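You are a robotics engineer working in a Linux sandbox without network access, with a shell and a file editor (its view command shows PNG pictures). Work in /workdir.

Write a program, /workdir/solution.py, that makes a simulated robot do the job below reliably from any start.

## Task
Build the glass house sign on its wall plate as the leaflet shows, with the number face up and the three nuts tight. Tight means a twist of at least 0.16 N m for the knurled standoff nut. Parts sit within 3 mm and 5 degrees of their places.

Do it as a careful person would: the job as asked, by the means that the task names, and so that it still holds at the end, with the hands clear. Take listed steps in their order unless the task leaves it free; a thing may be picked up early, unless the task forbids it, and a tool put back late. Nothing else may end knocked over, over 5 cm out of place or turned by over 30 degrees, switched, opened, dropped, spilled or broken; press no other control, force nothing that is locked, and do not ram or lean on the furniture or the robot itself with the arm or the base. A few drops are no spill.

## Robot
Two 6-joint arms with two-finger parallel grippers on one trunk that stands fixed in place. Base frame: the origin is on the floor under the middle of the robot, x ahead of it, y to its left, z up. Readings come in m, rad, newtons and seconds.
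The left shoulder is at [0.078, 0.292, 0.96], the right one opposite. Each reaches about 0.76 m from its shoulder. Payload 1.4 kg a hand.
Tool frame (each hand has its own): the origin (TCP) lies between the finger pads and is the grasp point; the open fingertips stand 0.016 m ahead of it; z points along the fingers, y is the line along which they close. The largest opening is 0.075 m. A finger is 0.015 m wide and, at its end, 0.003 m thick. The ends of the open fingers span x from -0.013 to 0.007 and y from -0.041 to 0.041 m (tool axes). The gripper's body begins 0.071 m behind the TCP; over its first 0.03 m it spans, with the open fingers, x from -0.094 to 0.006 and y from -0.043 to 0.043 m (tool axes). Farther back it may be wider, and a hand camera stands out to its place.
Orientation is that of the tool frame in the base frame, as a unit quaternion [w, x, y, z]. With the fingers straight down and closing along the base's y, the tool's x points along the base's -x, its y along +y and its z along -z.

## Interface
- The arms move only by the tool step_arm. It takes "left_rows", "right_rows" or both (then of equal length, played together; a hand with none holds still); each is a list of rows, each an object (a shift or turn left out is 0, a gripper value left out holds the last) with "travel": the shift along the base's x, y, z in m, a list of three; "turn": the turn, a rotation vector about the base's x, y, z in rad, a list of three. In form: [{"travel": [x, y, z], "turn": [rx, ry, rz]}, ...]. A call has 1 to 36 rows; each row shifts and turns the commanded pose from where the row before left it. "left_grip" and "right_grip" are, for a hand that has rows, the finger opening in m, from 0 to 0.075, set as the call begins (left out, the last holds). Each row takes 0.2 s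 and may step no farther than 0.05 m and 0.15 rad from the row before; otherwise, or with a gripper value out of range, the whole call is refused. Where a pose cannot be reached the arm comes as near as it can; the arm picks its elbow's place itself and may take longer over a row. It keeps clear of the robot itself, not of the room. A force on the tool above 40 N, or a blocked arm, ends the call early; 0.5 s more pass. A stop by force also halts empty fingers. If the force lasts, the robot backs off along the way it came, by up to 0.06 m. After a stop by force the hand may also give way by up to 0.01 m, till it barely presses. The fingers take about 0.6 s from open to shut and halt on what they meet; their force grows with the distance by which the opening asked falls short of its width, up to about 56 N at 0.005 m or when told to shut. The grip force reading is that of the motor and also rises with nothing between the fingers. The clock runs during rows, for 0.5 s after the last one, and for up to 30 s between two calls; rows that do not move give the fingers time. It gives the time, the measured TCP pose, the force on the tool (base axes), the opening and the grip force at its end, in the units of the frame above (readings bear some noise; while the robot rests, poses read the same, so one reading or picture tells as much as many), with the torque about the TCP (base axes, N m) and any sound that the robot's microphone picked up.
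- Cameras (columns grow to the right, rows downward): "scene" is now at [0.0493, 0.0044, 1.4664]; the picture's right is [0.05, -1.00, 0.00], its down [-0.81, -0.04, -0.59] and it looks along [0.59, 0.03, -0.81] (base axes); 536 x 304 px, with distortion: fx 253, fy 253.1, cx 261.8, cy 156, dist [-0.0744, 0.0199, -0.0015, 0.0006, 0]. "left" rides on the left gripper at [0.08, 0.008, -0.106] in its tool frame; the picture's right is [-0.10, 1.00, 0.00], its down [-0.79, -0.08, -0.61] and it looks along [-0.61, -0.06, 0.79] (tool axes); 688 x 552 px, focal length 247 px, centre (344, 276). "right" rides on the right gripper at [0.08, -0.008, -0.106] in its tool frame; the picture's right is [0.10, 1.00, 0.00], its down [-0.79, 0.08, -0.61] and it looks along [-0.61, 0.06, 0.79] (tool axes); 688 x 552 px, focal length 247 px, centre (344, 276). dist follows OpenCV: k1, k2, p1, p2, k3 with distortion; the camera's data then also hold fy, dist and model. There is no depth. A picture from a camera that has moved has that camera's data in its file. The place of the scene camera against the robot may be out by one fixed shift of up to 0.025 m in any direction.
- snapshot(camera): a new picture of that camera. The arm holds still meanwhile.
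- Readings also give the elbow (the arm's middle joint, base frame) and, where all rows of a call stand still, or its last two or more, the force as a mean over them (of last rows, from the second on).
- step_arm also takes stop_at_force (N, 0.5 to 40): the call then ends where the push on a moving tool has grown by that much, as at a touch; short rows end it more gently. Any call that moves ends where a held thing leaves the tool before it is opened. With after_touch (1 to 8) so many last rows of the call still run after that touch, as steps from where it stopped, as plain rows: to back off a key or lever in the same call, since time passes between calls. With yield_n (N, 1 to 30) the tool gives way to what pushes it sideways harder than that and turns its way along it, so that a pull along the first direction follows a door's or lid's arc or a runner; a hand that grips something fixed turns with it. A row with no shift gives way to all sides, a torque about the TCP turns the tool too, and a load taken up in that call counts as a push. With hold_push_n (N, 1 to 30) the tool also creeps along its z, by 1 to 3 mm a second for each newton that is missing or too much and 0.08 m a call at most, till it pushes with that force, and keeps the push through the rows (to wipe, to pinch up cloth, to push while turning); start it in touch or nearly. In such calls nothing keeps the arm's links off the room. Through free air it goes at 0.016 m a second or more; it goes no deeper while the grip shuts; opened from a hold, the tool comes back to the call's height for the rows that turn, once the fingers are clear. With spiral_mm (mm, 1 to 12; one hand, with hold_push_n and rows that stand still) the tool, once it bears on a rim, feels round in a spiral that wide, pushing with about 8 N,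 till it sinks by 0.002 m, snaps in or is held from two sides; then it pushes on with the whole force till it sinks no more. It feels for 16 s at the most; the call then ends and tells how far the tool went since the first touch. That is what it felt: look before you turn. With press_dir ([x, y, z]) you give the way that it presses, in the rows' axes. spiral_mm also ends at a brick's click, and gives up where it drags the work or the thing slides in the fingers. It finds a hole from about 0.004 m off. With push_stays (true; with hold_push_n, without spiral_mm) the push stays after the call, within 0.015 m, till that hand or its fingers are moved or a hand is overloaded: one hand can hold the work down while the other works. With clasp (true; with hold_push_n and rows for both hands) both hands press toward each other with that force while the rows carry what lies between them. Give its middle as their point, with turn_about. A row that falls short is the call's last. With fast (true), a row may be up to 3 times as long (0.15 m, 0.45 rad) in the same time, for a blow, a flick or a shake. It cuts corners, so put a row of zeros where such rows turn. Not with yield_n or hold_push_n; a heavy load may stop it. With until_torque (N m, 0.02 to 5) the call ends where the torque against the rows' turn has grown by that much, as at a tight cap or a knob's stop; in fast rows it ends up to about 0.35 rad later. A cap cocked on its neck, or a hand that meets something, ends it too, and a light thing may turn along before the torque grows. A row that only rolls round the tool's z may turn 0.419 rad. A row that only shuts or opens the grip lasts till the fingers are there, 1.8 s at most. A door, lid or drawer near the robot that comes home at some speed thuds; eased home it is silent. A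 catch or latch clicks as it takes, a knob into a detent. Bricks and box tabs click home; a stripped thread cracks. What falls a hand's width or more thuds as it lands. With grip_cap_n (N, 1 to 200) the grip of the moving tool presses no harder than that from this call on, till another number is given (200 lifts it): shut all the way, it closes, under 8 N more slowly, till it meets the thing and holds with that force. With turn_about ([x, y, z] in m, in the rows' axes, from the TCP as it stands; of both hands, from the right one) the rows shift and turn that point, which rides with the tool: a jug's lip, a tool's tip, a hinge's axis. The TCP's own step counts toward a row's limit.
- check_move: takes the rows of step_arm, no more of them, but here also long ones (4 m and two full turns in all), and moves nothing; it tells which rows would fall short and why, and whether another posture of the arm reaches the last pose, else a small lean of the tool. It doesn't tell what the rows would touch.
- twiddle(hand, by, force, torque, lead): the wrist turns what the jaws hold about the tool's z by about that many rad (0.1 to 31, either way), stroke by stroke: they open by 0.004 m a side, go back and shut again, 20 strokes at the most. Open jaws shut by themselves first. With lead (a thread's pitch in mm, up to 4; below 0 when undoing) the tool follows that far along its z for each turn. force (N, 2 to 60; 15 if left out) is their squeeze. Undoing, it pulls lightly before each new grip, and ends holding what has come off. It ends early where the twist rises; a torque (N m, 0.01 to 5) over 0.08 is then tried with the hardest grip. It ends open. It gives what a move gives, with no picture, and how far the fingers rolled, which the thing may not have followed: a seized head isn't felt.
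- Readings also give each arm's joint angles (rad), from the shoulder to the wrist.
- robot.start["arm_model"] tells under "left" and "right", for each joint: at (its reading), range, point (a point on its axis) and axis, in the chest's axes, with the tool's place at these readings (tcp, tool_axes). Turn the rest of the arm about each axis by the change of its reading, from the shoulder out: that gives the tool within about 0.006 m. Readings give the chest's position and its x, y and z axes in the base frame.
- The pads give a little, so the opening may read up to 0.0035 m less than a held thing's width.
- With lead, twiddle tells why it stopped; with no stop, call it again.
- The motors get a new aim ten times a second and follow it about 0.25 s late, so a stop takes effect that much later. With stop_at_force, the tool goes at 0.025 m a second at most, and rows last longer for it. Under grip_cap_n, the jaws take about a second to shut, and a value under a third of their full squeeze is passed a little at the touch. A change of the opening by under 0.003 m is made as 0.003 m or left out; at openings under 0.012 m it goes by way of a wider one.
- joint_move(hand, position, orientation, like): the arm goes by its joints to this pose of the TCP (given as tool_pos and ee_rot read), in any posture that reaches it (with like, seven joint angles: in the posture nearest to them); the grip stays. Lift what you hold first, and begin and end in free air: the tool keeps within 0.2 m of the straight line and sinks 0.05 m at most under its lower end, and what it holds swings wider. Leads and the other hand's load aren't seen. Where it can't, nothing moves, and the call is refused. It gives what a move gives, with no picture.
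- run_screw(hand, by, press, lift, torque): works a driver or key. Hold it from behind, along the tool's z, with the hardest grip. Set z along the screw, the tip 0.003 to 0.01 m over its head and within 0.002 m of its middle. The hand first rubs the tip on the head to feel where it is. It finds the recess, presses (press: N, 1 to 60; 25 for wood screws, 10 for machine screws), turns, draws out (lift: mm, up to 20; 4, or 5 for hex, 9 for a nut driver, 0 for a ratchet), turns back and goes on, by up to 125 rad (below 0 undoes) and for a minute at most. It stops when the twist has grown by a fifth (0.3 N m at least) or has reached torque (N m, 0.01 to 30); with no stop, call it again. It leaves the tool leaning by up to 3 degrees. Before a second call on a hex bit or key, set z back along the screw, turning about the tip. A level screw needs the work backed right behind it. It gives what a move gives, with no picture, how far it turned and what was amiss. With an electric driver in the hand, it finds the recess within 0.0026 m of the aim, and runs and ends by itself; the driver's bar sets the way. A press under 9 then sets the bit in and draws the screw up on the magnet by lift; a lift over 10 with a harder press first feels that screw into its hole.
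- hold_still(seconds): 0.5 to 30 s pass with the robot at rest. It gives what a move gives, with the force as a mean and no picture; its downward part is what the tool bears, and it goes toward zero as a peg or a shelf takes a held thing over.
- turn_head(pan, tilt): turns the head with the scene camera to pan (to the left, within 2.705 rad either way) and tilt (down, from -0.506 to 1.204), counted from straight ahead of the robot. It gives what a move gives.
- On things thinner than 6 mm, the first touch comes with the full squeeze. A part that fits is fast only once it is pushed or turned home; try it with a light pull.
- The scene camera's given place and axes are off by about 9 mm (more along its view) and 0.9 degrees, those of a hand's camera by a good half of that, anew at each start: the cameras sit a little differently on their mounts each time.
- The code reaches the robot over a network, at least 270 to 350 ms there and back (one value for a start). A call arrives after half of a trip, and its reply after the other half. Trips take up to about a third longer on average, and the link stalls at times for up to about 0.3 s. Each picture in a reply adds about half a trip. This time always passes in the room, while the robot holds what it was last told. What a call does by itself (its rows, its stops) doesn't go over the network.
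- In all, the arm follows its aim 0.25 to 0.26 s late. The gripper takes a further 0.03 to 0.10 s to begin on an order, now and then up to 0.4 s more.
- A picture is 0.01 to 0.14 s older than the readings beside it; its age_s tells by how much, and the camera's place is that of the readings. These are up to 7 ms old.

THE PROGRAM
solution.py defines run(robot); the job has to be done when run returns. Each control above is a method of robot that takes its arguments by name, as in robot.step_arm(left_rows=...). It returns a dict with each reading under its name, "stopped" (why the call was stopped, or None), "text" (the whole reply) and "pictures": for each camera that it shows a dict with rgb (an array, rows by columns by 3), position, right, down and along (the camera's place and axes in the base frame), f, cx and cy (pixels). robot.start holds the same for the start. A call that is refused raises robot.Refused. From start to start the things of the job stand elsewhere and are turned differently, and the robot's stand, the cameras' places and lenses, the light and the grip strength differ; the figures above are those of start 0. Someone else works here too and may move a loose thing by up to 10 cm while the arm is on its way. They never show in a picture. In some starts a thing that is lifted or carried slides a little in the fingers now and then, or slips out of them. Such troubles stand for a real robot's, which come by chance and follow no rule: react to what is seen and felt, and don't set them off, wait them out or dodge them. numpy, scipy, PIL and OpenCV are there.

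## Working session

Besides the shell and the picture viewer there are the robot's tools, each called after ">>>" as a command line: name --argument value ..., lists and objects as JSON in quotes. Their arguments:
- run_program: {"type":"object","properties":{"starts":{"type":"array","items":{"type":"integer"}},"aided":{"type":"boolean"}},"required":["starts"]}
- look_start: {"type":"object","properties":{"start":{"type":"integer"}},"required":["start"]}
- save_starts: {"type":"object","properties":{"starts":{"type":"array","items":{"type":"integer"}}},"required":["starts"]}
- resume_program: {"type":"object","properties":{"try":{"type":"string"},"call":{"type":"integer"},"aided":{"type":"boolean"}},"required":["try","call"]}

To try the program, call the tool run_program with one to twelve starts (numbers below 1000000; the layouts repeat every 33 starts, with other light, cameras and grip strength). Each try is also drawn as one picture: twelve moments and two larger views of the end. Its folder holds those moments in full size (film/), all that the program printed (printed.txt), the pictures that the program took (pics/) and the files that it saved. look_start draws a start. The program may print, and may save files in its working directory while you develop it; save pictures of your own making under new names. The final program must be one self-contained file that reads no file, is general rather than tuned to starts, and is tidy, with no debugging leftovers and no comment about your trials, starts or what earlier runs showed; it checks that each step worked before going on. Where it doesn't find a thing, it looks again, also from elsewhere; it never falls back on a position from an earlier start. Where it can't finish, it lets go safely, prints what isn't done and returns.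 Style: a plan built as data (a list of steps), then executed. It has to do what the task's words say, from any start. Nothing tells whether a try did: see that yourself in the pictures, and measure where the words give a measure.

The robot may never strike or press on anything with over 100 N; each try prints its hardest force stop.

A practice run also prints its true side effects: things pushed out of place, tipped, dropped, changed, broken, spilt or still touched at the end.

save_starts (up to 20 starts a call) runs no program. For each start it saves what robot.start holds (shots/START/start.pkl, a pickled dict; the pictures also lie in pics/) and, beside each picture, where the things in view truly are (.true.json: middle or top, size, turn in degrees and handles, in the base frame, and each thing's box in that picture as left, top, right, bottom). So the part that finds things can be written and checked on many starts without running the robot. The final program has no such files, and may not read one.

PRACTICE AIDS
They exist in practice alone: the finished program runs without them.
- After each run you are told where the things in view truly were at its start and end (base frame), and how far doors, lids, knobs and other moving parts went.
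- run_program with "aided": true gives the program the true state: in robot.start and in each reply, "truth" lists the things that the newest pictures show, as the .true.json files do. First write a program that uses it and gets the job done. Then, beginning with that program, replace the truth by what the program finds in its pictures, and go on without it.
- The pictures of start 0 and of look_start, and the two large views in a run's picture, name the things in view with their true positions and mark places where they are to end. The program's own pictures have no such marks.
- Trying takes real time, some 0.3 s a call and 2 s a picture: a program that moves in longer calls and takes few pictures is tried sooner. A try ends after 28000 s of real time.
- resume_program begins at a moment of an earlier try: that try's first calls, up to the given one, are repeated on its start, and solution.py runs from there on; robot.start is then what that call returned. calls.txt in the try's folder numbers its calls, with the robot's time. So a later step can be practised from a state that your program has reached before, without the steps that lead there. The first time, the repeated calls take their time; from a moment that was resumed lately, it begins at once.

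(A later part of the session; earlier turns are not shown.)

```bash
cd /workdir; cat cell.py
```

```text
from find import *
from devlog import *  # DEV

TRAVEL_HEIGHT = 0.147
# How far before and above a point the fingertips stand for a close look at it, and the hand's pitch; the best first.
PEERS = [(0, 0.05, 28), (0.02, 0.06, 38), (0.05, 0.09, 42), (0.09, 0.09, 40), (0.09, 0.14, 45), (0.14, 0.11, 40), (0.19, 0.13, 40)]


class Trouble(Exception):
    """A step has not worked."""


def apex_at(point, R):
    """The tool pose that has the fingertips' lowest corner at a point."""
    return Pose(point - R @ [np.clip(-0.001 - 0.028 * R[2, 0], -0.008, 0.006), 0, 0.016], R)


def shifted(pose, by):
    return Pose(pose.p + by, pose.R)


def straight(a, b, step=0.012):
    """Poses on the straight way from a to b."""
    d = b.minus(a)
    n = int(max(np.linalg.norm(d[:3]) / step, np.linalg.norm(d[3:]) / 0.2)) + 1
    return [a.moved(d * (i + 1) / n) for i in range(n)]


def swing(pose, axis, angle):
    """Poses on the way round an upright axis, by so many degrees."""
    n = int(abs(angle) / 7.5) + 1
    return [Pose(axis, rot(np.radians(angle) * (i + 1) / n * Z)) @ Pose(-axis) @ pose for i in range(n)]


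def gap(solids, points):
    """How far the points keep from the convex solids."""
    return min(outside(solid, points).min() for solid in solids)


class Cell:
    """The robot, its model of the work place, and the means to move and to look."""

    def __init__(self, robot):
        self.robot = robot
        self.arms = [Arm(robot.start, side) for side in ("left", "right")]
        self.board = Body("board", Pose(MAT_TOP * Z), None, board_shapes())
        self.plate = Body("plate", Pose(PLATE_PLACE), self.board, plate_shapes(), resting(1, 0.7))
        self.parts = [Part(kind, Pose(rest_place(kind, i)), self.board) for kind in RADIUS for i in range(1 if kind in POSTS else 3)]
        self.lost = []

    def things(self):
        return [self.board, self.plate] + self.parts

    def bodies(self):
        return self.things() + [arm.tool for arm in self.arms]

    def other(self, arm):
        return self.arms[arm is self.arms[0]]

    def held(self, arm):
        return [part for part in self.parts if part.parent is arm.tool]

    def lose(self, part):
        """Takes a part out of the model till it is found again."""
        part.hand_over(self.board, part.doubt)
        self.parts.remove(part)
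        self.lost.append(part)

    def hand(self, arm, opening):
        return gripper_shapes(round(opening, 3)) + arm.fittings

    def cloud(self, arm):
        """Points on the hand and on what it holds, in the tool's frame."""
        return np.concatenate([s.cloud for s in self.hand(arm, 0.05)] + [part.pose(part.cloud()) for part in self.held(arm)])

    def clearance(self, arm, pose, opening, skip=()):
        """How far the hand at this pose keeps from the things on the table."""
        solids = self.hand(arm, opening)
        corners, least, cloud = pose(np.concatenate([s.cloud for s in solids])), 1.0, []
        for body in self.things():
            if body not in skip and body.parent not in [a.tool for a in self.arms]:
                place = body.world()
                least = min(least, gap(body.solids(), place.inv()(corners)))
                cloud.append(place(body.cloud()))
        return min(least, gap(solids, pose.inv()(np.concatenate(cloud))))

    def apart(self, poses):
        """How far the two hands at these poses keep from each other, with what they hold."""
        return min(gap(self.hand(arm, 0.05), (poses[arm].inv() @ poses[self.other(arm)])(self.cloud(self.other(arm)))) for arm in poses)

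    def play(self, aims, grips=None, gain=0.0, wait=0, **options):
        """Sends joint aims to the arms. Tells whether they were played to their end."""
        rows = {arm: arm.rows(a) for arm, a in aims.items()}
        count = max(len(r) for r in rows.values()) + wait
        ways = {arm: a[-1] - ([arm.aim] + a)[-2] for arm, a in aims.items()}
        for first in range(0, count, 36):
            call = dict(options)
            for arm in aims:
                call[arm.side + "_rows"] = (rows[arm] + [{}] * (count - len(rows[arm])))[first:first + 36]
                if grips and arm in grips:
                    call[arm.side + "_grip"] = grips[arm]
            reply = self.robot.step_arm(**call)
            for arm in self.arms:
                arm.read(reply)
            if reply["stopped"] or "out of reach" in reply["text"]:
                self.come_to_rest(aims, "left the tool" in reply["text"])
                return False
        for arm in aims:
            arm.aim = aims[arm][-1]
            arm.learn(ways[arm], gain)
        return True

    def come_to_rest(self, arms, slipped):
        """Waits for these arms after a stop, which has left their aims where they stood."""
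        reply = self.robot.hold_still(seconds=0.5)
        for arm in arms:
            arm.load = NO_LOAD if slipped else arm.load
            arm.read(reply)
            arm.aim = arm.q - arm.sag(arm.q)
        for part in (part for arm in arms for part in self.held(arm) if slipped):
            self.lose(part)
            raise Trouble(f"the {part.name} has slipped out of the fingers")

    def route(self, arm, poses, q):
        path = []
        for pose in poses:
            q, room = arm.solve(pose, q)
            if room < -0.1:
                note("unreachable", pose.p, q)  # DEV
                raise Trouble(f"the {arm.side} hand can't reach {np.round(pose.p, 2)}")
            path.append(q)
        return path

    def move(self, arm, poses, grip=None, pause=0, pace=0.02, **options):
        """Takes an arm through these tool poses, after a pause of so many rows in which the fingers may work."""
        aims = [arm.aim] * pause + arm.aims(self.route(arm, poses, arm.now()), pace)
        return self.play({arm: aims}, None if grip is None else {arm: grip}, **options)

    def nudge(self, arm, move, gain=0.4):
        """Makes a small move of the tool from where it stands."""
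        aim = arm.nudged(move)
        rows = int(np.linalg.norm(move[:3]) / 0.0035) + 1
        return self.play({arm: list(np.linspace(arm.aim, aim, rows + 1)[1:])}, gain=gain)

    def unload(self, arm):
        """Lets what a hand carries sink onto its support."""
        aim, arm.load = arm.aim + arm.sag(arm.q), NO_LOAD
        self.play({arm: list(np.linspace(arm.aim, aim, 4)[1:])})

    def settle(self, arm, pose, within, tries=6):
        """Nudges the tool to within so many m of a pose (along x, y and z), as far as the readings tell."""
        misses = []  # DEV
        for _ in range(tries):
            miss = pose.minus(arm.tool.pose)
            misses.append(fmt(miss[:3]))  # DEV
            if (np.abs(miss[:3]) < within).all() or not self.nudge(arm, miss * np.repeat([0.85, 0.4], 3)):
                break
        note("  settle", arm.side, *misses)  # DEV

    def rise(self, arm, height, **options):
        """Takes a hand straight up."""
        self.move(arm, straight(arm.tool.pose, arm.eased(shifted(arm.tool.pose, height * Z), arm.tool.pose.p)), **options)

    def grip(self, arm, opening, wait=2, **options):
        return self.play({arm: [arm.aim]}, {arm: opening}, wait=wait, **options)

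    def raised(self, arm, q):
        """Joint angles near q at which the hand and its load pass over everything on the board."""
        pose = arm.chain(q)[0]
        short = self.board.pose.p[2] + TRAVEL_HEIGHT + 0.004 * arm.load[0] - pose(self.cloud(arm))[:, 2].min()
        home = unit((arm.pivots[0] - pose.p) * [1, 1, 0])
        for back in np.arange(0, 0.1, 0.01) if short > 0 else ():
            higher, room = arm.solve(shifted(pose, short * Z + back * home), q)
            if room > 0.01:
                return higher
        return q

    def overhead(self, arm, goal):
        """Joint angles that lead straight up, across and straight down to a tool pose."""
        first, last = arm.now(), self.route(arm, [goal], NEUTRAL)[0]
        if np.abs(last - first).max() < 0.02:
            return [last]
        path = []
        for q in (first, last):
            low, high = arm.chain(q)[0], arm.chain(self.raised(arm, q))[0]
            path.append([q] + [arm.solve(pose, q)[0] for pose in straight(low, high, 0.04)])
        across = np.linspace(path[0][-1], path[1][-1], int(np.abs(path[0][-1] - path[1][-1]).max() / 0.35) + 2)[1:-1]
        path = path[0] + [self.raised(arm, q) for q in across] + path[1][::-1]
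        return [q for q, before in zip(path[1:], path) if np.abs(q - before).max() > 1e-3]

    def staggered(self, goals, pace):
        """Aims that take both hands to their goals, one waiting for the other if need be, and whether they keep well apart."""
        ways = [[arm.aim] + arm.aims(self.overhead(arm, goals[arm]), pace) for arm in self.arms]
        cargo = [np.concatenate([[0 * X]] + [part.pose(part.cloud()) for part in self.held(arm)])[::3] for arm in self.arms]
        left, right = ([arm.balls(q, points) for q in way] for arm, way, points in zip(self.arms, ways, cargo))
        gaps = np.array([[(cdist(a, b) - r[:, None] - s).min() for b, s in right] for a, r in left])
        enough = min(0.06, gaps[0, 0], gaps[-1, -1]) - 0.005

        def least(waits):
            rows = [np.clip(np.arange(sum(gaps.shape)) - wait, 0, n - 1) for wait, n in zip(waits, gaps.shape)]
            return min(gaps[tuple(rows)].min(), enough)

        waits = max(((n * first, n * (1 - first)) for n in range(max(gaps.shape)) for first in (0, 1)), key=least)
        if any(waits) or least(waits) < enough: note("  stagger", waits, "%.0f %.0f %.0f" % (least((0, 0)) * 1e3, least(waits) * 1e3, enough * 1e3))  # DEV
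        return {arm: way[:1] * wait + way[1:] for arm, way, wait in zip(self.arms, ways, waits)}, least(waits) >= enough

    def travel(self, goals, grips=None, pace=0.042):
        """Takes both hands over the work to these poses, by way of their parks where they would get in each other's way."""
        def go(aims, grips):
            if not self.play(aims, grips, gain=0.8, wait=1):
                raise Trouble("a hand was stopped on its way")

        aims, apart = self.staggered(goals, pace)
        if not apart:
            go(self.staggered({arm: arm.tool.pose if self.held(arm) else self.park(arm) for arm in self.arms}, pace)[0], None)
            aims = self.staggered(goals, pace)[0]
        go(aims, grips)

    def park(self, arm):
        return Pose([0.33, 0.37 * arm.sign, self.board.pose.p[2] + 0.24], facing(0, 35))

    def visit(self, arm, pose, grip=None):
        """Takes one hand to a pose, and the other out of its way."""
        self.travel({arm: pose, self.other(arm): self.park(self.other(arm))}, None if grip is None else {arm: grip})

    def picture(self, camera):
        return Picture(self.robot.snapshot(camera=camera)["pictures"][camera])

    def locate(self, view, tool):
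        """Fits a hand's pose to its picture, searching the wider the less is known of it."""
        pose, doubt = tool.pose, tool.doubt
        reach = min(36, 3000 * np.sqrt(np.diag(doubt)[:3].max()))
        trials = [(reach, 0 * X)] + [(max(reach, 24), reach / 1800 * way) for way in (0 * X, X, -X, Y, -Y, Z, -Z)]
        results = []
        for reach, shift in trials:
            tool.pose = shifted(pose, shift)
            if reach > 6:
                aim_camera(view, tool, reach)
            fit([view], {tool: (pose, doubt * (4 if results else 1))}, (9, 6, 4, 3) if reach > 12 else (5, 3))
            results.append(((agreement([view]) or 0) - 0.12 * bool(results), tool.pose))
            if results[-1][0] > (0.5 if reach > 12 else 0.36):
                break
        if len(results) > 1: note("  trials", *["%.2f" % r[0] for r in results])  # DEV
        tool.pose = max(results, key=lambda result: result[0])[1]
        if tool.pose is not results[0][1]:
            tool.doubt = 4 * doubt

    def look(self, arms, seek=None, tag=""):
        """Takes pictures with these hands and fits their poses and those of the things in view.

        seek gives, for some bodies, the moves by which they may have left the model's place."""
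        views = [View(self.picture(arm.side), arm.camera, self.bodies()) for arm in arms]
        record(self, "state", tag, len(arms))  # DEV
        expected = {arm.tool: arm.tool.pose for arm in arms}
        for arm, view in zip(arms, views):
            self.locate(view, arm.tool)
        for body, moves in (seek or {}).items():
            before = body.pose
            for some in moves:
                scan(views, body, some, toll=0.1)
            if np.abs(body.pose.minus(before)).max() > 1e-6:
                note("  moved", body.name, fmt(body.pose.minus(before)))  # DEV
                body.doubt = 25 * body.doubt
        in_view = {view.bodies[i] for view in views for i in view.owner} | {self.plate}
        priors = {tool: (pose, tool.doubt) for tool, pose in expected.items()}
        priors.update({body: (body.pose, body.doubt) for body in self.things()[1:] if body in in_view or body in (seek or ())})
        cov = fit(views, priors, (4, 3, 2, 2), swell=0.5)
        record(self, "fitted", tag, len(arms), views, priors, seek)  # DEV
        for body in priors:
            floor = spread(0.05, 0.01) if body in expected else spread(0.25, 0.25)
            body.doubt = cov[body] + np.minimum(floor, np.diag(np.maximum(np.diag(body.doubt - cov[body]), 0)))
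        for arm, view in zip(arms, views):
            share = agreement([view]) or 0
            if share < 0.25:
                arm.tool.pose = expected[arm.tool]
                raise Trouble(f"the {arm.side} camera doesn't make out the board")
            if share > 0.33:
                arm.sighted()
        return views

    def kept(self, views):
        """These views with the hands fixed where they now are, for use after they have moved on."""
        hands = [Body(arm.side, arm.tool.pose, None, arm.tool.shapes) for arm in self.arms]
        return [View(view.picture, Body("camera", view.camera.world()), self.things() + hands) for view in views]

    def look_out(self, x, y, z, yaw, pitch):
        """Looks with both hands, the left from this place over the board and the right from its mirror image."""
        goals = {arm: arm.drawn_in(apex_at(self.board.pose([x, y * arm.sign, z]), facing(yaw * arm.sign, pitch))) for arm in self.arms}
        self.travel(goals, {arm: OPEN for arm in self.arms})
        return self.kept(self.look(self.arms, tag="out"))

    def peer(self, point):
        """Looks down on a point from close by, with each hand that gets there."""
        views = []
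        for arm in sorted(self.arms, key=lambda a: np.linalg.norm(a.tool.pose.p - point)):
            for (back, up, pitch), aside in product(PEERS, (0, 25, -25)):
                R = facing(arm.bearing(point) - arm.sign * aside, pitch)
                pose = apex_at(point + up * Z - back * unit(R[:, 2] * [1, 1, 0]), R)
                sight = View(None, Body("camera", pose @ arm.camera.pose), [self.board])
                if arm.room([pose], 0.05) > 0.05 and self.clearance(arm, pose, OPEN) > 0.02 and sight.clear(point[None])[0]:
                    self.visit(arm, pose, OPEN)
                    views += self.kept(self.look([arm], tag="peer"))
                    break
        return views
```

```bash
cd /workdir; cat kit.py arm.py find.py
```

```text
from vis import *

# The kit, in the board's frame: its origin is on the mat under the wall plate's middle.
STUDS = [0.05 * np.array([np.cos(a), np.sin(a), 0]) for a in np.radians([0, 120, 240])]
MAT_TOP = 0.76
STUD_TOP = 0.123
POST_TOP = 0.06
PLATE_PLACE = (0.0008, 0.0002, 0.0004)
POSTS = {"green": (0.02, 0.235), "clear": (0.02, -0.235)}
MAT_FRONT, MAT_BACK, MAT_SIDE = -0.179, 0.137, 0.347
ROW_X = -0.13
ROW_Y = {"long": (0.206, 0.258, 0.31), "short": (0.05, 0.102, 0.154),
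         "bush": (-0.05, -0.102, -0.154), "nut": (-0.206, -0.258, -0.31)}
RADIUS = {"long": 0.0093, "short": 0.0093, "bush": 0.0103, "nut": 0.0113, "green": 0.0673, "clear": 0.0824}
HEIGHT = {"long": 0.028, "short": 0.016, "bush": 0.005, "nut": 0.0145, "green": 0.005, "clear": 0.005}
SEAT = {"long": 0.0552, "green": 0.0834, "short": 0.0886, "clear": 0.1047, "bush": 0.1098, "nut": 0.1148}
WEIGHT = {"long": 0.15, "short": 0.1, "bush": 0.0, "nut": 0.15, "green": 1.75, "clear": 2.6}
SMALL, TWO_ENDED = ("long", "short", "bush", "nut"), ("bush", "nut")
# How far a part's foot reaches under its origin.
FOOT = {"long": 0, "short": 0, "bush": 0.0038, "nut": 0, "green": 0, "clear": 0}
# Runs of the outline of the number on the clear disc, in mm, with the paint on their left.
NUMBER = [[(-15.7, 27.3), (-16.1, 3.8)], [(-10.6, 5.2), (-10.4, 19.2)], [(7.7, 12.4), (-10.5, 27.7)],
          [(-5.7, 17.6), (7.6, 6.2), (16.1, 3.9), (23.1, 7.1), (26.0, 14.6)], [(24.5, -28.9), (24.9, -5.4)],
          [(19.4, -6.8), (19.1, -21.3)], [(17.6, -22.3), (-16.1, -7.7)], [(-16.2, -13.4), (22.5, -29.6)]]


def box(lo, hi):
    return np.array([(x, y, z) for x in (lo[0], hi[0]) for y in (lo[1], hi[1]) for z in (lo[2], hi[2])])


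def board_shapes():
    """The mat's rim, the nest, the posts and the bushes' holders; then the board, the table and the leaflet's room."""
    rim = [line([MAT_BACK, -MAT_SIDE, 0], [MAT_BACK, MAT_SIDE, 0], X, MAT),
           line([MAT_FRONT, -MAT_SIDE, -0.001], [MAT_FRONT, MAT_SIDE, -0.001], -X, MAT)]
    rim += [line([MAT_FRONT, s * MAT_SIDE, 0], [MAT_BACK, s * MAT_SIDE, 0], s * Y, MAT) for s in (-1, 1)]
    nest = [(0.058 * np.cos(a), 0.058 * np.sin(a)) for a in np.radians(np.arange(30, 360, 60))]
    return ([Marks(Edges.join(rim)), Block(nest, 0, 0.05, WOOD, top=False)]
            + [Cylinder(0.0338, 0, POST_TOP, WOOD, at=at, top=False) for at in POSTS.values()]
            + [Cylinder(0.0086, 0, 0.012, WOOD, at=(ROW_X, y), top=False) for y in ROW_Y["bush"]]
            + [Lump(box((-0.181, -0.35, -0.02), (0.14, 0.35, -0.001))), Lump(box((-0.4, -0.7, -0.06), (0.4, 0.7, -0.02))),
               Lump(box((0.15, -0.35, -0.02), (0.3, 0.35, 0.25)))])


def plate_shapes():
    shapes = [Block([s[:2] for s in STUDS], 0.05, SEAT["long"], ANY, rounding=0.0148)]
    for s in STUDS:
        shapes += [Cylinder(0.003, SEAT["long"] + 0.001, STUD_TOP - 0.002, ANY, at=s, top=False, bottom=False),
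                   Cylinder(0.0018, STUD_TOP - 0.001, STUD_TOP, ANY, at=s, bottom=False)]
    return shapes


def part_shapes(kind, contrast=LIGHT):
    """A part's shapes. Its origin is the middle of its underside (of a bush: of its flange's underside).

    The last shape of a disc shows how it is turned."""
    r, h = RADIUS[kind], HEIGHT[kind]
    if kind == "nut":
        return [Cylinder(r, 0, h - 0.0015, contrast, top=False), Cylinder(r - 0.0013, h - 0.0015, h, contrast, bottom=False)]
    if kind == "bush":
        return [Cylinder(r, 0, h, contrast), Cylinder(0.0049, -FOOT[kind], 0, contrast, top=False)]
    if kind == "green":
        return [Cylinder(r, 0, h, GREEN), Marks(Edges.join([circle(0.005, s + h * Z, MINT) for s in STUDS]), Z)]
    if kind == "clear":
        inner = circle(0.0715, h * Z)
        ring, number = [circle(0.0755, h * Z, LIGHT), Edges(inner.points, inner.step, -inner.out, LIGHT)], []
        for run in NUMBER:
            p = np.c_[np.array(run) * 1e-3, np.full(len(run), h)]
            number += [line(a, b, np.cross(unit(b - a), Z), LIGHT, 0.0003) for a, b in zip(p, p[1:])]
        return [Cylinder(r, 0, h, MINT), Marks(Edges.join(ring), Z), Marks(Edges.join(number), Z)]
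    return [Cylinder(r, 0, h, contrast)]


def bore_marks(kind):
    """The dark mouths of a small part's bore; a nut is closed at its top."""
    ends = [(-FOOT[kind], -Z)] + [(HEIGHT[kind], Z)] * (kind != "nut")
    return [Marks(circle(0.0034, z * Z, DARK), way) for z, way in ends]


class Part(Body):
    """A loose part of the kit, till it has a stud."""

    def __init__(self, kind, pose, parent):
        super().__init__(kind, pose, parent, part_shapes(kind), resting(1.5, 1.5 if kind in POSTS else 0.02))
        self.stud, self.home = None, pose

    def middle(self):
        return self.world()(HEIGHT[self.name] / 2 * Z)

    def axis(self):
        return self.world().R[:, 2]

    def width(self, R):
        """Its width between the fingers of a tool with these axes."""
        return HEIGHT[self.name] + FOOT[self.name] if abs(self.axis() @ R[:, 1]) > 0.7 else 2 * RADIUS[self.name]


def rest_place(kind, i=0):
    """Where the kit's layout has a part."""
    if kind in POSTS:
        return np.array([*POSTS[kind], POST_TOP])
    return np.array([ROW_X, ROW_Y[kind][i], 0.012 if kind == "bush" else 0.0])


# A finger in the tool's frame, in mm (x, y outward from its pad, z): runs of its outline with their outward ways,
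# and the corners of its two convex pieces.
FINGER = [([(-6.7, 0, 14.7), (-16, 0, 5), (-26, 0.5, -6.7), (-39.4, 1.3, -23.1)], (-1, 0, 1)),
          ([(5.9, 3.2, 14), (5.9, 6.3, -4), (6, 7.7, -11.7), (5.9, 16.3, -31.9), (6, 22.9, -47.9)], (0, 1, 0)),
          ([(5, 0, 16), (-7, 0, 16)], (0, -1, 0.3)),
          ([(6, 0.3, 16), (6, 2.7, 16)], (0, 0, 1))]
FINGER_PIECES = [[(6, 0, 16), (-8, 0, 16), (6, 3, 16), (-8, 3, 16), (6, 0, -12), (6, 8, -12), (-31, 0, -12), (-31, 8, -12)],
                 [(6, 0, -12), (6, 8, -12), (-31, 0, -12), (-31, 8, -12), (6, 0, -70), (6, 30, -60),
                  (-94, 0, -50), (-94, 28, -53), (-94, 0, -70), (-94, 28, -70)]]


def on_finger(points, side, opening):
    return (np.array(points) * 1e-3 + opening / 2 * Y) * [1, side, 1]


def finger_marks(opening):
    runs = []
    for side in (-1, 1):
        for points, out in FINGER:
            p = on_finger(points, side, opening)
            runs += [line(a, b, np.array(out) * [1, side, 1], DARK, 0.0002) for a, b in zip(p, p[1:])]
    return [Marks(Edges.join(runs))]


@lru_cache(64)
def gripper_shapes(opening, margin=0.0):
    """The fingers, grown by a margin, the gripper's body and the wrist."""
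    grown = box([-margin] * 3, [margin] * 3) if margin else np.zeros((1, 3))
    fingers = [Lump((on_finger(piece, side, opening)[:, None] + grown).reshape(-1, 3))
               for side in (-1, 1) for piece in FINGER_PIECES]
    return fingers + [Lump(box((-0.096, -0.046, -0.101), (0.008, 0.046, -0.069))), Lump(box((-0.08, -0.036, -0.23), (-0.008, 0.036, -0.1)))]


def camera_shapes(mount):
    """The hand camera's housing and its stalk."""
    housing = mount(box([-0.012, -0.012, -0.02], [0.012, 0.012, 0.002]))
    return [Lump(housing), Lump(np.r_[box((0.0, -0.006, -0.098), (0.008, 0.006, -0.082)), mount.p + box([-0.006] * 3, [0.006] * 3)])]
from kit import *

JOINTS = [0, 1, 3, 4, 5, 6]
FRICTION = np.radians([0.16, 0.33, 0.27, 0.24, 0.22, 0.2])
PLAY = np.radians([0.13, 0, 0, 0, 0, 0])
STIFFNESS = np.array([80, 80, 80, 10, 10, 10])
# The elbow's room counts for less, since a stretched arm is hard to steer.
ROOM = np.array([1, 1, 0.15, 1, 1, 1])
# The wrist has to stay ahead of this point or above it, or it meets the trunk.
TRUNK = np.array([0.207, 0, 0.92])
OPEN = 0.075
NO_LOAD = (0.0, np.zeros(3))
NEUTRAL = np.array([0, 0.5, 1.8, -0.2, 1.57, 0])
# Balls (x, y, z, radius) that fill out the wrist, the gripper, its open fingers and its camera.
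HAND_BALLS = np.array([(-0.044, 0, -0.14, 0.045), (-0.044, 0, -0.085, 0.06), (0.075, 0, -0.11, 0.03), (0.035, 0, -0.1, 0.02)]
                      + [(x, side * y, z, r) for side in (-1, 1) for x, y, z, r in ((-0.025, 0.03, -0.04, 0.035), (0, 0.025, 0, 0.022))])


def facing(yaw, pitch, roll=0.0):
    """The tool's axes: fingers leaning by pitch from straight down, toward yaw (degrees)."""
    yaw, pitch, roll = np.radians([yaw, pitch, roll])
    return rot(yaw * Z) @ rot(-pitch * Y) @ np.diag([-1.0, 1, -1]) @ rot(roll * Z)


def heading(way):
    return np.degrees(np.arctan2(way[1], way[0]))


class Arm:
    """One arm: its kinematics, and what pictures have shown of the error in its readings.

    The joints are soft: each comes to rest off its aim by its sag, give or take its friction."""

    def __init__(self, start, side):
        self.side, self.sign = side, 1 if side == "left" else -1
        model, chest = start["arm_model"][side], np.array(start["chest position"])
        self.zero, self.limits = np.array(model["at"])[JOINTS], np.array(model["range"])[JOINTS] + [0.002, -0.002]
        self.pivots, self.axes = np.array(model["point"])[JOINTS] + chest, unit(np.array(model["axis"])[JOINTS])
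        u, _, vt = np.linalg.svd(np.array(model["tool_axes"]).T)
        self.tip = Pose(model["tcp"] + chest, u @ vt)
        self.sightings, self.leftovers = [], None
        self.offset, self.stand, self.slack = np.zeros(6), np.zeros(3), np.zeros(6)
        self.load, self.way_out = NO_LOAD, None
        self.tool = Body(side, Pose(), doubt=spread(25, 4))
        along = unit(np.array([-0.609, -0.06 * self.sign, 0.791]))
        down = unit(np.cross(along, [-0.098 * self.sign, 0.995, 0]))
        self.camera = Body("camera", Pose([0.0797, 0.008 * self.sign, -0.106], np.c_[np.cross(down, along), down, along]), self.tool)
        self.fittings = camera_shapes(self.camera.pose)
        self.q = np.array(start[side + "_joint angles"])[JOINTS]
        self.read(start)
        self.aim = self.q.copy()

    def links(self, q):
        """The tool's pose at these joint angles as the robot reckons it, and the joints' pivots and axes."""
        R, p, pivots, axes = np.eye(3), np.zeros(3), [], []
        for pivot, axis, angle in zip(self.pivots, self.axes, q - self.zero):
            pivots.append(R @ pivot + p)
            axes.append(R @ axis)
            R = R @ rot(axis * angle)
            p = pivots[-1] - R @ pivot
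        return Pose(p, R) @ self.tip, pivots, axes

    def nominal(self, q):
        """The tool's pose at these joint angles as the robot reckons it, and its Jacobian."""
        pose, pivots, axes = self.links(q)
        return pose, np.r_[np.cross(axes, pose.p - pivots).T, np.transpose(axes)]

    def balls(self, q, cargo):
        """The middles and radii of balls that fill out the forearm, the hand, and points of a cargo in the tool's frame."""
        pose, pivots, _ = self.links(q)
        middles = np.r_[np.linspace(pivots[2], pivots[3], 7), pivots[4:], pose(HAND_BALLS[:, :3]), pose(cargo)]
        return middles, np.r_[np.full(9, 0.04), HAND_BALLS[:, 3], np.full(len(cargo), 0.005)]

    def chain(self, q):
        """The tool's true pose at these joint readings, and its Jacobian."""
        pose, J = self.nominal(q + self.offset)
        error = slide(self.stand)
        if self.leftovers:
            places, errors, last = self.leftovers
            distance = ((places - q) ** 2).sum(1)
            w = 1 / (0.15 ** 2 + distance) ** 2
            error = error + w @ errors / (w.sum() + 10) + last * np.exp(-distance[-1] / 0.4 ** 2)
        return pose.moved(error), J

    def sighted(self):
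        """Keeps what a picture has shown of the tool's true pose, and fits the joints' offsets and the arm's stand anew."""
        here = self.now()
        self.sightings = [s for s in self.sightings if np.linalg.norm(s[0] - here) > 0.1] + [(here, self.tool.pose)]
        noise = np.repeat([0.0012, 0.005], 3)
        prior = 1 / np.r_[np.full(6, np.radians(2.5)), 0.025, 0.025, 0.012]
        self.leftovers = None
        for _ in range(2):
            A, b = [np.diag(prior)], [-prior * np.r_[self.offset, self.stand]]
            for q, seen in self.sightings:
                pose, J = self.chain(q)
                A.append(np.c_[J, np.eye(6, 3)] / noise[:, None])
                b.append(seen.minus(pose) / noise)
            step = np.linalg.lstsq(np.concatenate(A), np.concatenate(b), rcond=None)[0]
            self.offset, self.stand = self.offset + step[:6], self.stand + step[6:]
        errors = np.array([seen.minus(self.chain(q)[0]) for q, seen in self.sightings])
        self.leftovers = [np.array([q for q, _ in self.sightings]), errors, np.zeros(6)]
        self.leftovers[2] = self.tool.pose.minus(self.chain(here)[0])

    def now(self):
        """The joint readings, with the play between motor and link."""
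        return self.q + self.slack

    def read(self, reply):
        """Takes in new readings; the tool's position has finer digits than the joint angles."""
        q = np.array(reply[self.side + "_joint angles"])[JOINTS]
        pose, J = self.nominal(q)
        q = q + J[:3].T @ np.linalg.solve(J[:3] @ J[:3].T + 0.003 * np.eye(3), reply[self.side + "_tool_pos"] - pose.p)
        way = np.linalg.norm(q - self.q)
        far = 0.3 if len(self.sightings) > 3 else 0.8
        self.tool.doubt = self.tool.doubt + J @ J.T * np.radians(0.02 + 0.08 * min(way / 0.01, 1) + far * min(way, 1)) ** 2
        self.slack = np.clip(self.slack - (q - self.q), -PLAY, PLAY)
        self.q, self.opening = q, reply[self.side + "_opening"]
        self.force, self.torque = np.array(reply[self.side + "_force"]), np.array(reply[self.side + "_wrist_torque"])
        self.tool.pose, self.tool.shapes = self.chain(self.now())[0], gripper_shapes(round(self.opening, 3), 0.0012)

    def solve(self, pose, q=None):
        """Joint angles for a tool pose, and by how much (rad) they keep inside their limits and off the trunk."""
        q = self.now() if q is None else q
        scale = np.repeat([1, 0.2], 3)
        for _ in range(25):
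            now, J = self.chain(q)
            miss = pose.minus(now) * scale
            if np.linalg.norm(miss) < 5e-5:
                aim, wrist = q - self.sag(q), self.links(q)[1][3]
                return q, min(*ROOM * (aim - self.limits[:, 0]), *self.limits[:, 1] - aim, 4 * (wrist - TRUNK)[::2].max())
            J = J * scale[:, None]
            step = np.linalg.solve(J.T @ J + 1e-5 * np.eye(6), J.T @ miss)
            q = q + step * min(1, 0.5 / np.abs(step).max())
        return q, -1.0

    def sag(self, q):
        """How far the joints settle off their aims, under the load (its weight, and its place in the tool's frame)."""
        weight, place = self.load
        if not weight:
            return np.zeros(6)
        pose, J = self.chain(q)
        return J.T @ np.r_[-weight * Z, np.cross(pose.R @ place, -weight * Z)] / STIFFNESS

    def aims(self, path, pace):
        """Joint aims, one a row, that take the arm through these joint angles in spite of friction and play."""
        aims, last = [self.aim], self.now()
        for q in path:
            end = q - self.sag(q) + (FRICTION + PLAY) * np.clip((q - last) / np.radians(0.15), -1, 1)
            end = np.clip(end, *self.limits.T)
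            step = self.nominal(end)[0].minus(self.nominal(aims[-1])[0])
            n = int(max(np.linalg.norm(step[:3]) / pace, np.linalg.norm(step[3:]) / 0.14, np.abs(end - aims[-1]).max() / 0.2)) + 1
            aims += list(np.linspace(aims[-1], end, n + 1)[1:])
            last = q
        return aims[1:]

    def nudged(self, move):
        """The aim that makes a small move. A joint that turns back has first to cross its friction and play."""
        J = self.chain(self.now())[1] * np.repeat([1, 0.2], 3)[:, None]
        step = np.linalg.solve(J.T @ J + 2e-4 * np.eye(6), J.T @ (move * np.repeat([1, 0.2], 3)))
        way = np.sign(step) * (np.abs(step) > np.radians(0.04))
        idle = np.clip((self.q - self.aim - self.sag(self.q)) * way + FRICTION, 0, 2 * FRICTION) + self.slack * way + PLAY
        return np.clip(self.aim + step + 0.5 * way * idle, *self.limits.T)

    def rows(self, aims):
        """The rows for step_arm that lead through these aims."""
        rows, last = [], self.aim
        for aim in aims:
            for n in range(1, 30):
                poses = [self.nominal(q)[0] for q in np.linspace(last, aim, n + 1)]
                steps = [b.minus(a) for a, b in zip(poses, poses[1:])]
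                if all(np.linalg.norm(s[:3]) < 0.0495 and np.linalg.norm(s[3:]) < 0.149 for s in steps):
                    break
            rows += [{"travel": s[:3].tolist(), "turn": s[3:].tolist()} for s in steps]
            last = aim
        return rows

    def learn(self, way, gain):
        """Corrects the aim, which the robot doesn't tell, from where the joints came to rest after a free move that ended this way."""
        lag = self.q - self.aim - self.sag(self.q)
        error = np.where(np.abs(way) > np.radians(0.08), lag + FRICTION * np.sign(way), lag - np.clip(lag, -FRICTION, FRICTION))
        self.aim = self.aim + gain * error

    def bearing(self, point):
        """The way from the shoulder to a point, in degrees."""
        return heading(point - self.pivots[0])

    def room(self, poses, enough=0.0):
        """How far (rad) the joints keep inside their limits at these poses; it gives up once that is not enough."""
        q, least = NEUTRAL, 1.0
        for pose in poses:
            q, room = self.solve(pose, q)
            least = min(least, room)
            if least <= enough:
                break
        return least

    def drawn_in(self, pose):
        """The pose, drawn toward the shoulder by as little as brings it well within reach."""
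        home = unit((self.pivots[0] - pose.p) * [1, 1, 0])
        poses = (pose.moved(back * home) for back in np.arange(0, 0.25, 0.01))
        return next((p for p in poses if self.room([p], 0.06) > 0.06), pose)

    def eased(self, pose, pivot):
        """The pose, leaned about a pivot by as little as brings it within reach."""
        across = rot(np.radians(self.bearing(pose([0, 0, -0.186]))) * Z) @ Y
        for lean in sorted(np.radians(np.arange(-10, 10.1, 0.5)), key=abs):
            leaned = Pose(pivot, rot(lean * across)) @ Pose(-pivot) @ pose
            if self.room([leaned]) > 0.012:
                return leaned
        return pose
from arm import *


def supports(things):
    """Points on the table and on the tops of the things, with room above them for a small part."""
    board = things[0].pose
    grid = board(list(product(np.arange(-0.33, 0.2, 0.004), np.arange(-0.52, 0.52, 0.004), [0]))) * [1, 1, 0]
    solids = [(body.world(), shape) for body in things if body.name not in SMALL for shape in body.solids()]
    points = []
    for place, shape in solids:
        top = place(shape.cloud)[:, 2].max()
        if top < board.p[2] + STUD_TOP - 0.005:
            points.append(grid[outside(shape, place.inv()(grid + (top - 0.002) * Z)) < 0] + top * Z)
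    points = np.concatenate(points)
    for place, shape in solids:
        points = points[outside(shape, place.inv()(points + 0.008 * Z)) > 0.004]
    return points


def paleness(view, points):
    """How much paler the picture is at these points than a part's width from them; nan where they are not in view."""
    pc = view.camera.world().inv()(points)
    uv, size = view.picture.project(pc), 0.012 * view.picture.f[0] / np.maximum(pc[:, 2], 0.02)
    seen = (pc[:, 2] > 0.05) & view.picture.inside(uv, 10)
    seen[seen] = view.clear(points[seen])
    for body in view.bodies:
        if body.name in SMALL:
            seen &= np.linalg.norm(uv - view.pixels(body.middle()), axis=1) > size
    right = unit(np.cross(pc, Y))
    around = np.stack([np.cos(a) * right + np.sin(a) * np.cross(unit(pc), right) for a in np.arange(12) * np.pi / 6], 1)
    blue = cv2.GaussianBlur(view.picture.img[..., 2], (0, 0), 1.5)
    inner, outer = (np.concatenate([view.picture.sample(some, blue) for some in np.array_split(view.picture.project(pc[:, None] + r * around), 4)])
                    for r in (0.0055, 0.02))
    inner, outer = inner.mean(1), np.sort(outer, 1)[:, 7]
    return np.where(seen, (inner - outer) / (0.1 + inner + outer), np.nan)


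def blobs(views, points, near, count):
    """The points at which the pictures agree best on a pale thing that the model lacks, with a leaning to near ones."""
    pale = np.array([paleness(view, points + 0.008 * Z) for view in views])
    score = np.nansum(np.tanh(4 * pale), 0) / (np.isfinite(pale).sum(0) + 1) - np.linalg.norm((points - near)[:, :2], axis=1)
    found = []
    for _ in range(count):
        found.append(points[score.argmax()])
        score[np.linalg.norm(points - found[-1], axis=1) < 0.014] = -np.inf
    return found


def rest_poses(kind, point, turns):
    """The ways in which a small part may rest on a point."""
    h, two_ended = HEIGHT[kind], kind in TWO_ENDED
    poses = [Pose(point + FOOT[kind] * Z)] + [Pose(point + h * Z, rot(np.pi * X))] * two_ended
    for angle in np.arange(0, np.pi * (1 + two_ended), np.pi / turns):
        R = rot(angle * Z) @ rot(np.pi / 2 * Y)
        poses.append(Pose(point + RADIUS[kind] * Z - h / 2 * R[:, 2], R))
    return poses


Match = namedtuple("Match", "evidence score pose")


def match(views, kind, poses, moves, on_stud=False):
    """The best fit of a small part to the pictures, from any of these poses by any of these moves.

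    On a stud it may stand before the white leaflet, so any edge counts there, though for less."""
    body = Part(kind, None, None)
    body.shapes = part_shapes(kind, ANY) if on_stud else part_shapes(kind, PALE) + bore_marks(kind)
    views = [View(view.picture, view.camera, view.bodies + [body]) for view in views]
    matches = []
    for body.pose in poses:
        score = scan(views, body, moves, spacing=1) - 0.15 * on_stud
        matches.append(Match((score - 0.3) * sum(len(view.uv) for view in views), score, body.pose))
    return max(matches, key=lambda m: m.evidence)


def find_turn(views, disc, span):
    """Turns a disc about its axis, by up to span rad, so that its holes or its number fall on the pictures."""
    marks = Body("marks", Pose(), disc, disc.shapes[-1:])
    scan([View(view.picture, view.camera, view.bodies + [marks]) for view in views], marks,
         lattice((turn(disc.world().R[:, 2]), span, 0.01)), spacing=2, toll=0.12)
    disc.pose = disc.pose @ marks.pose
```

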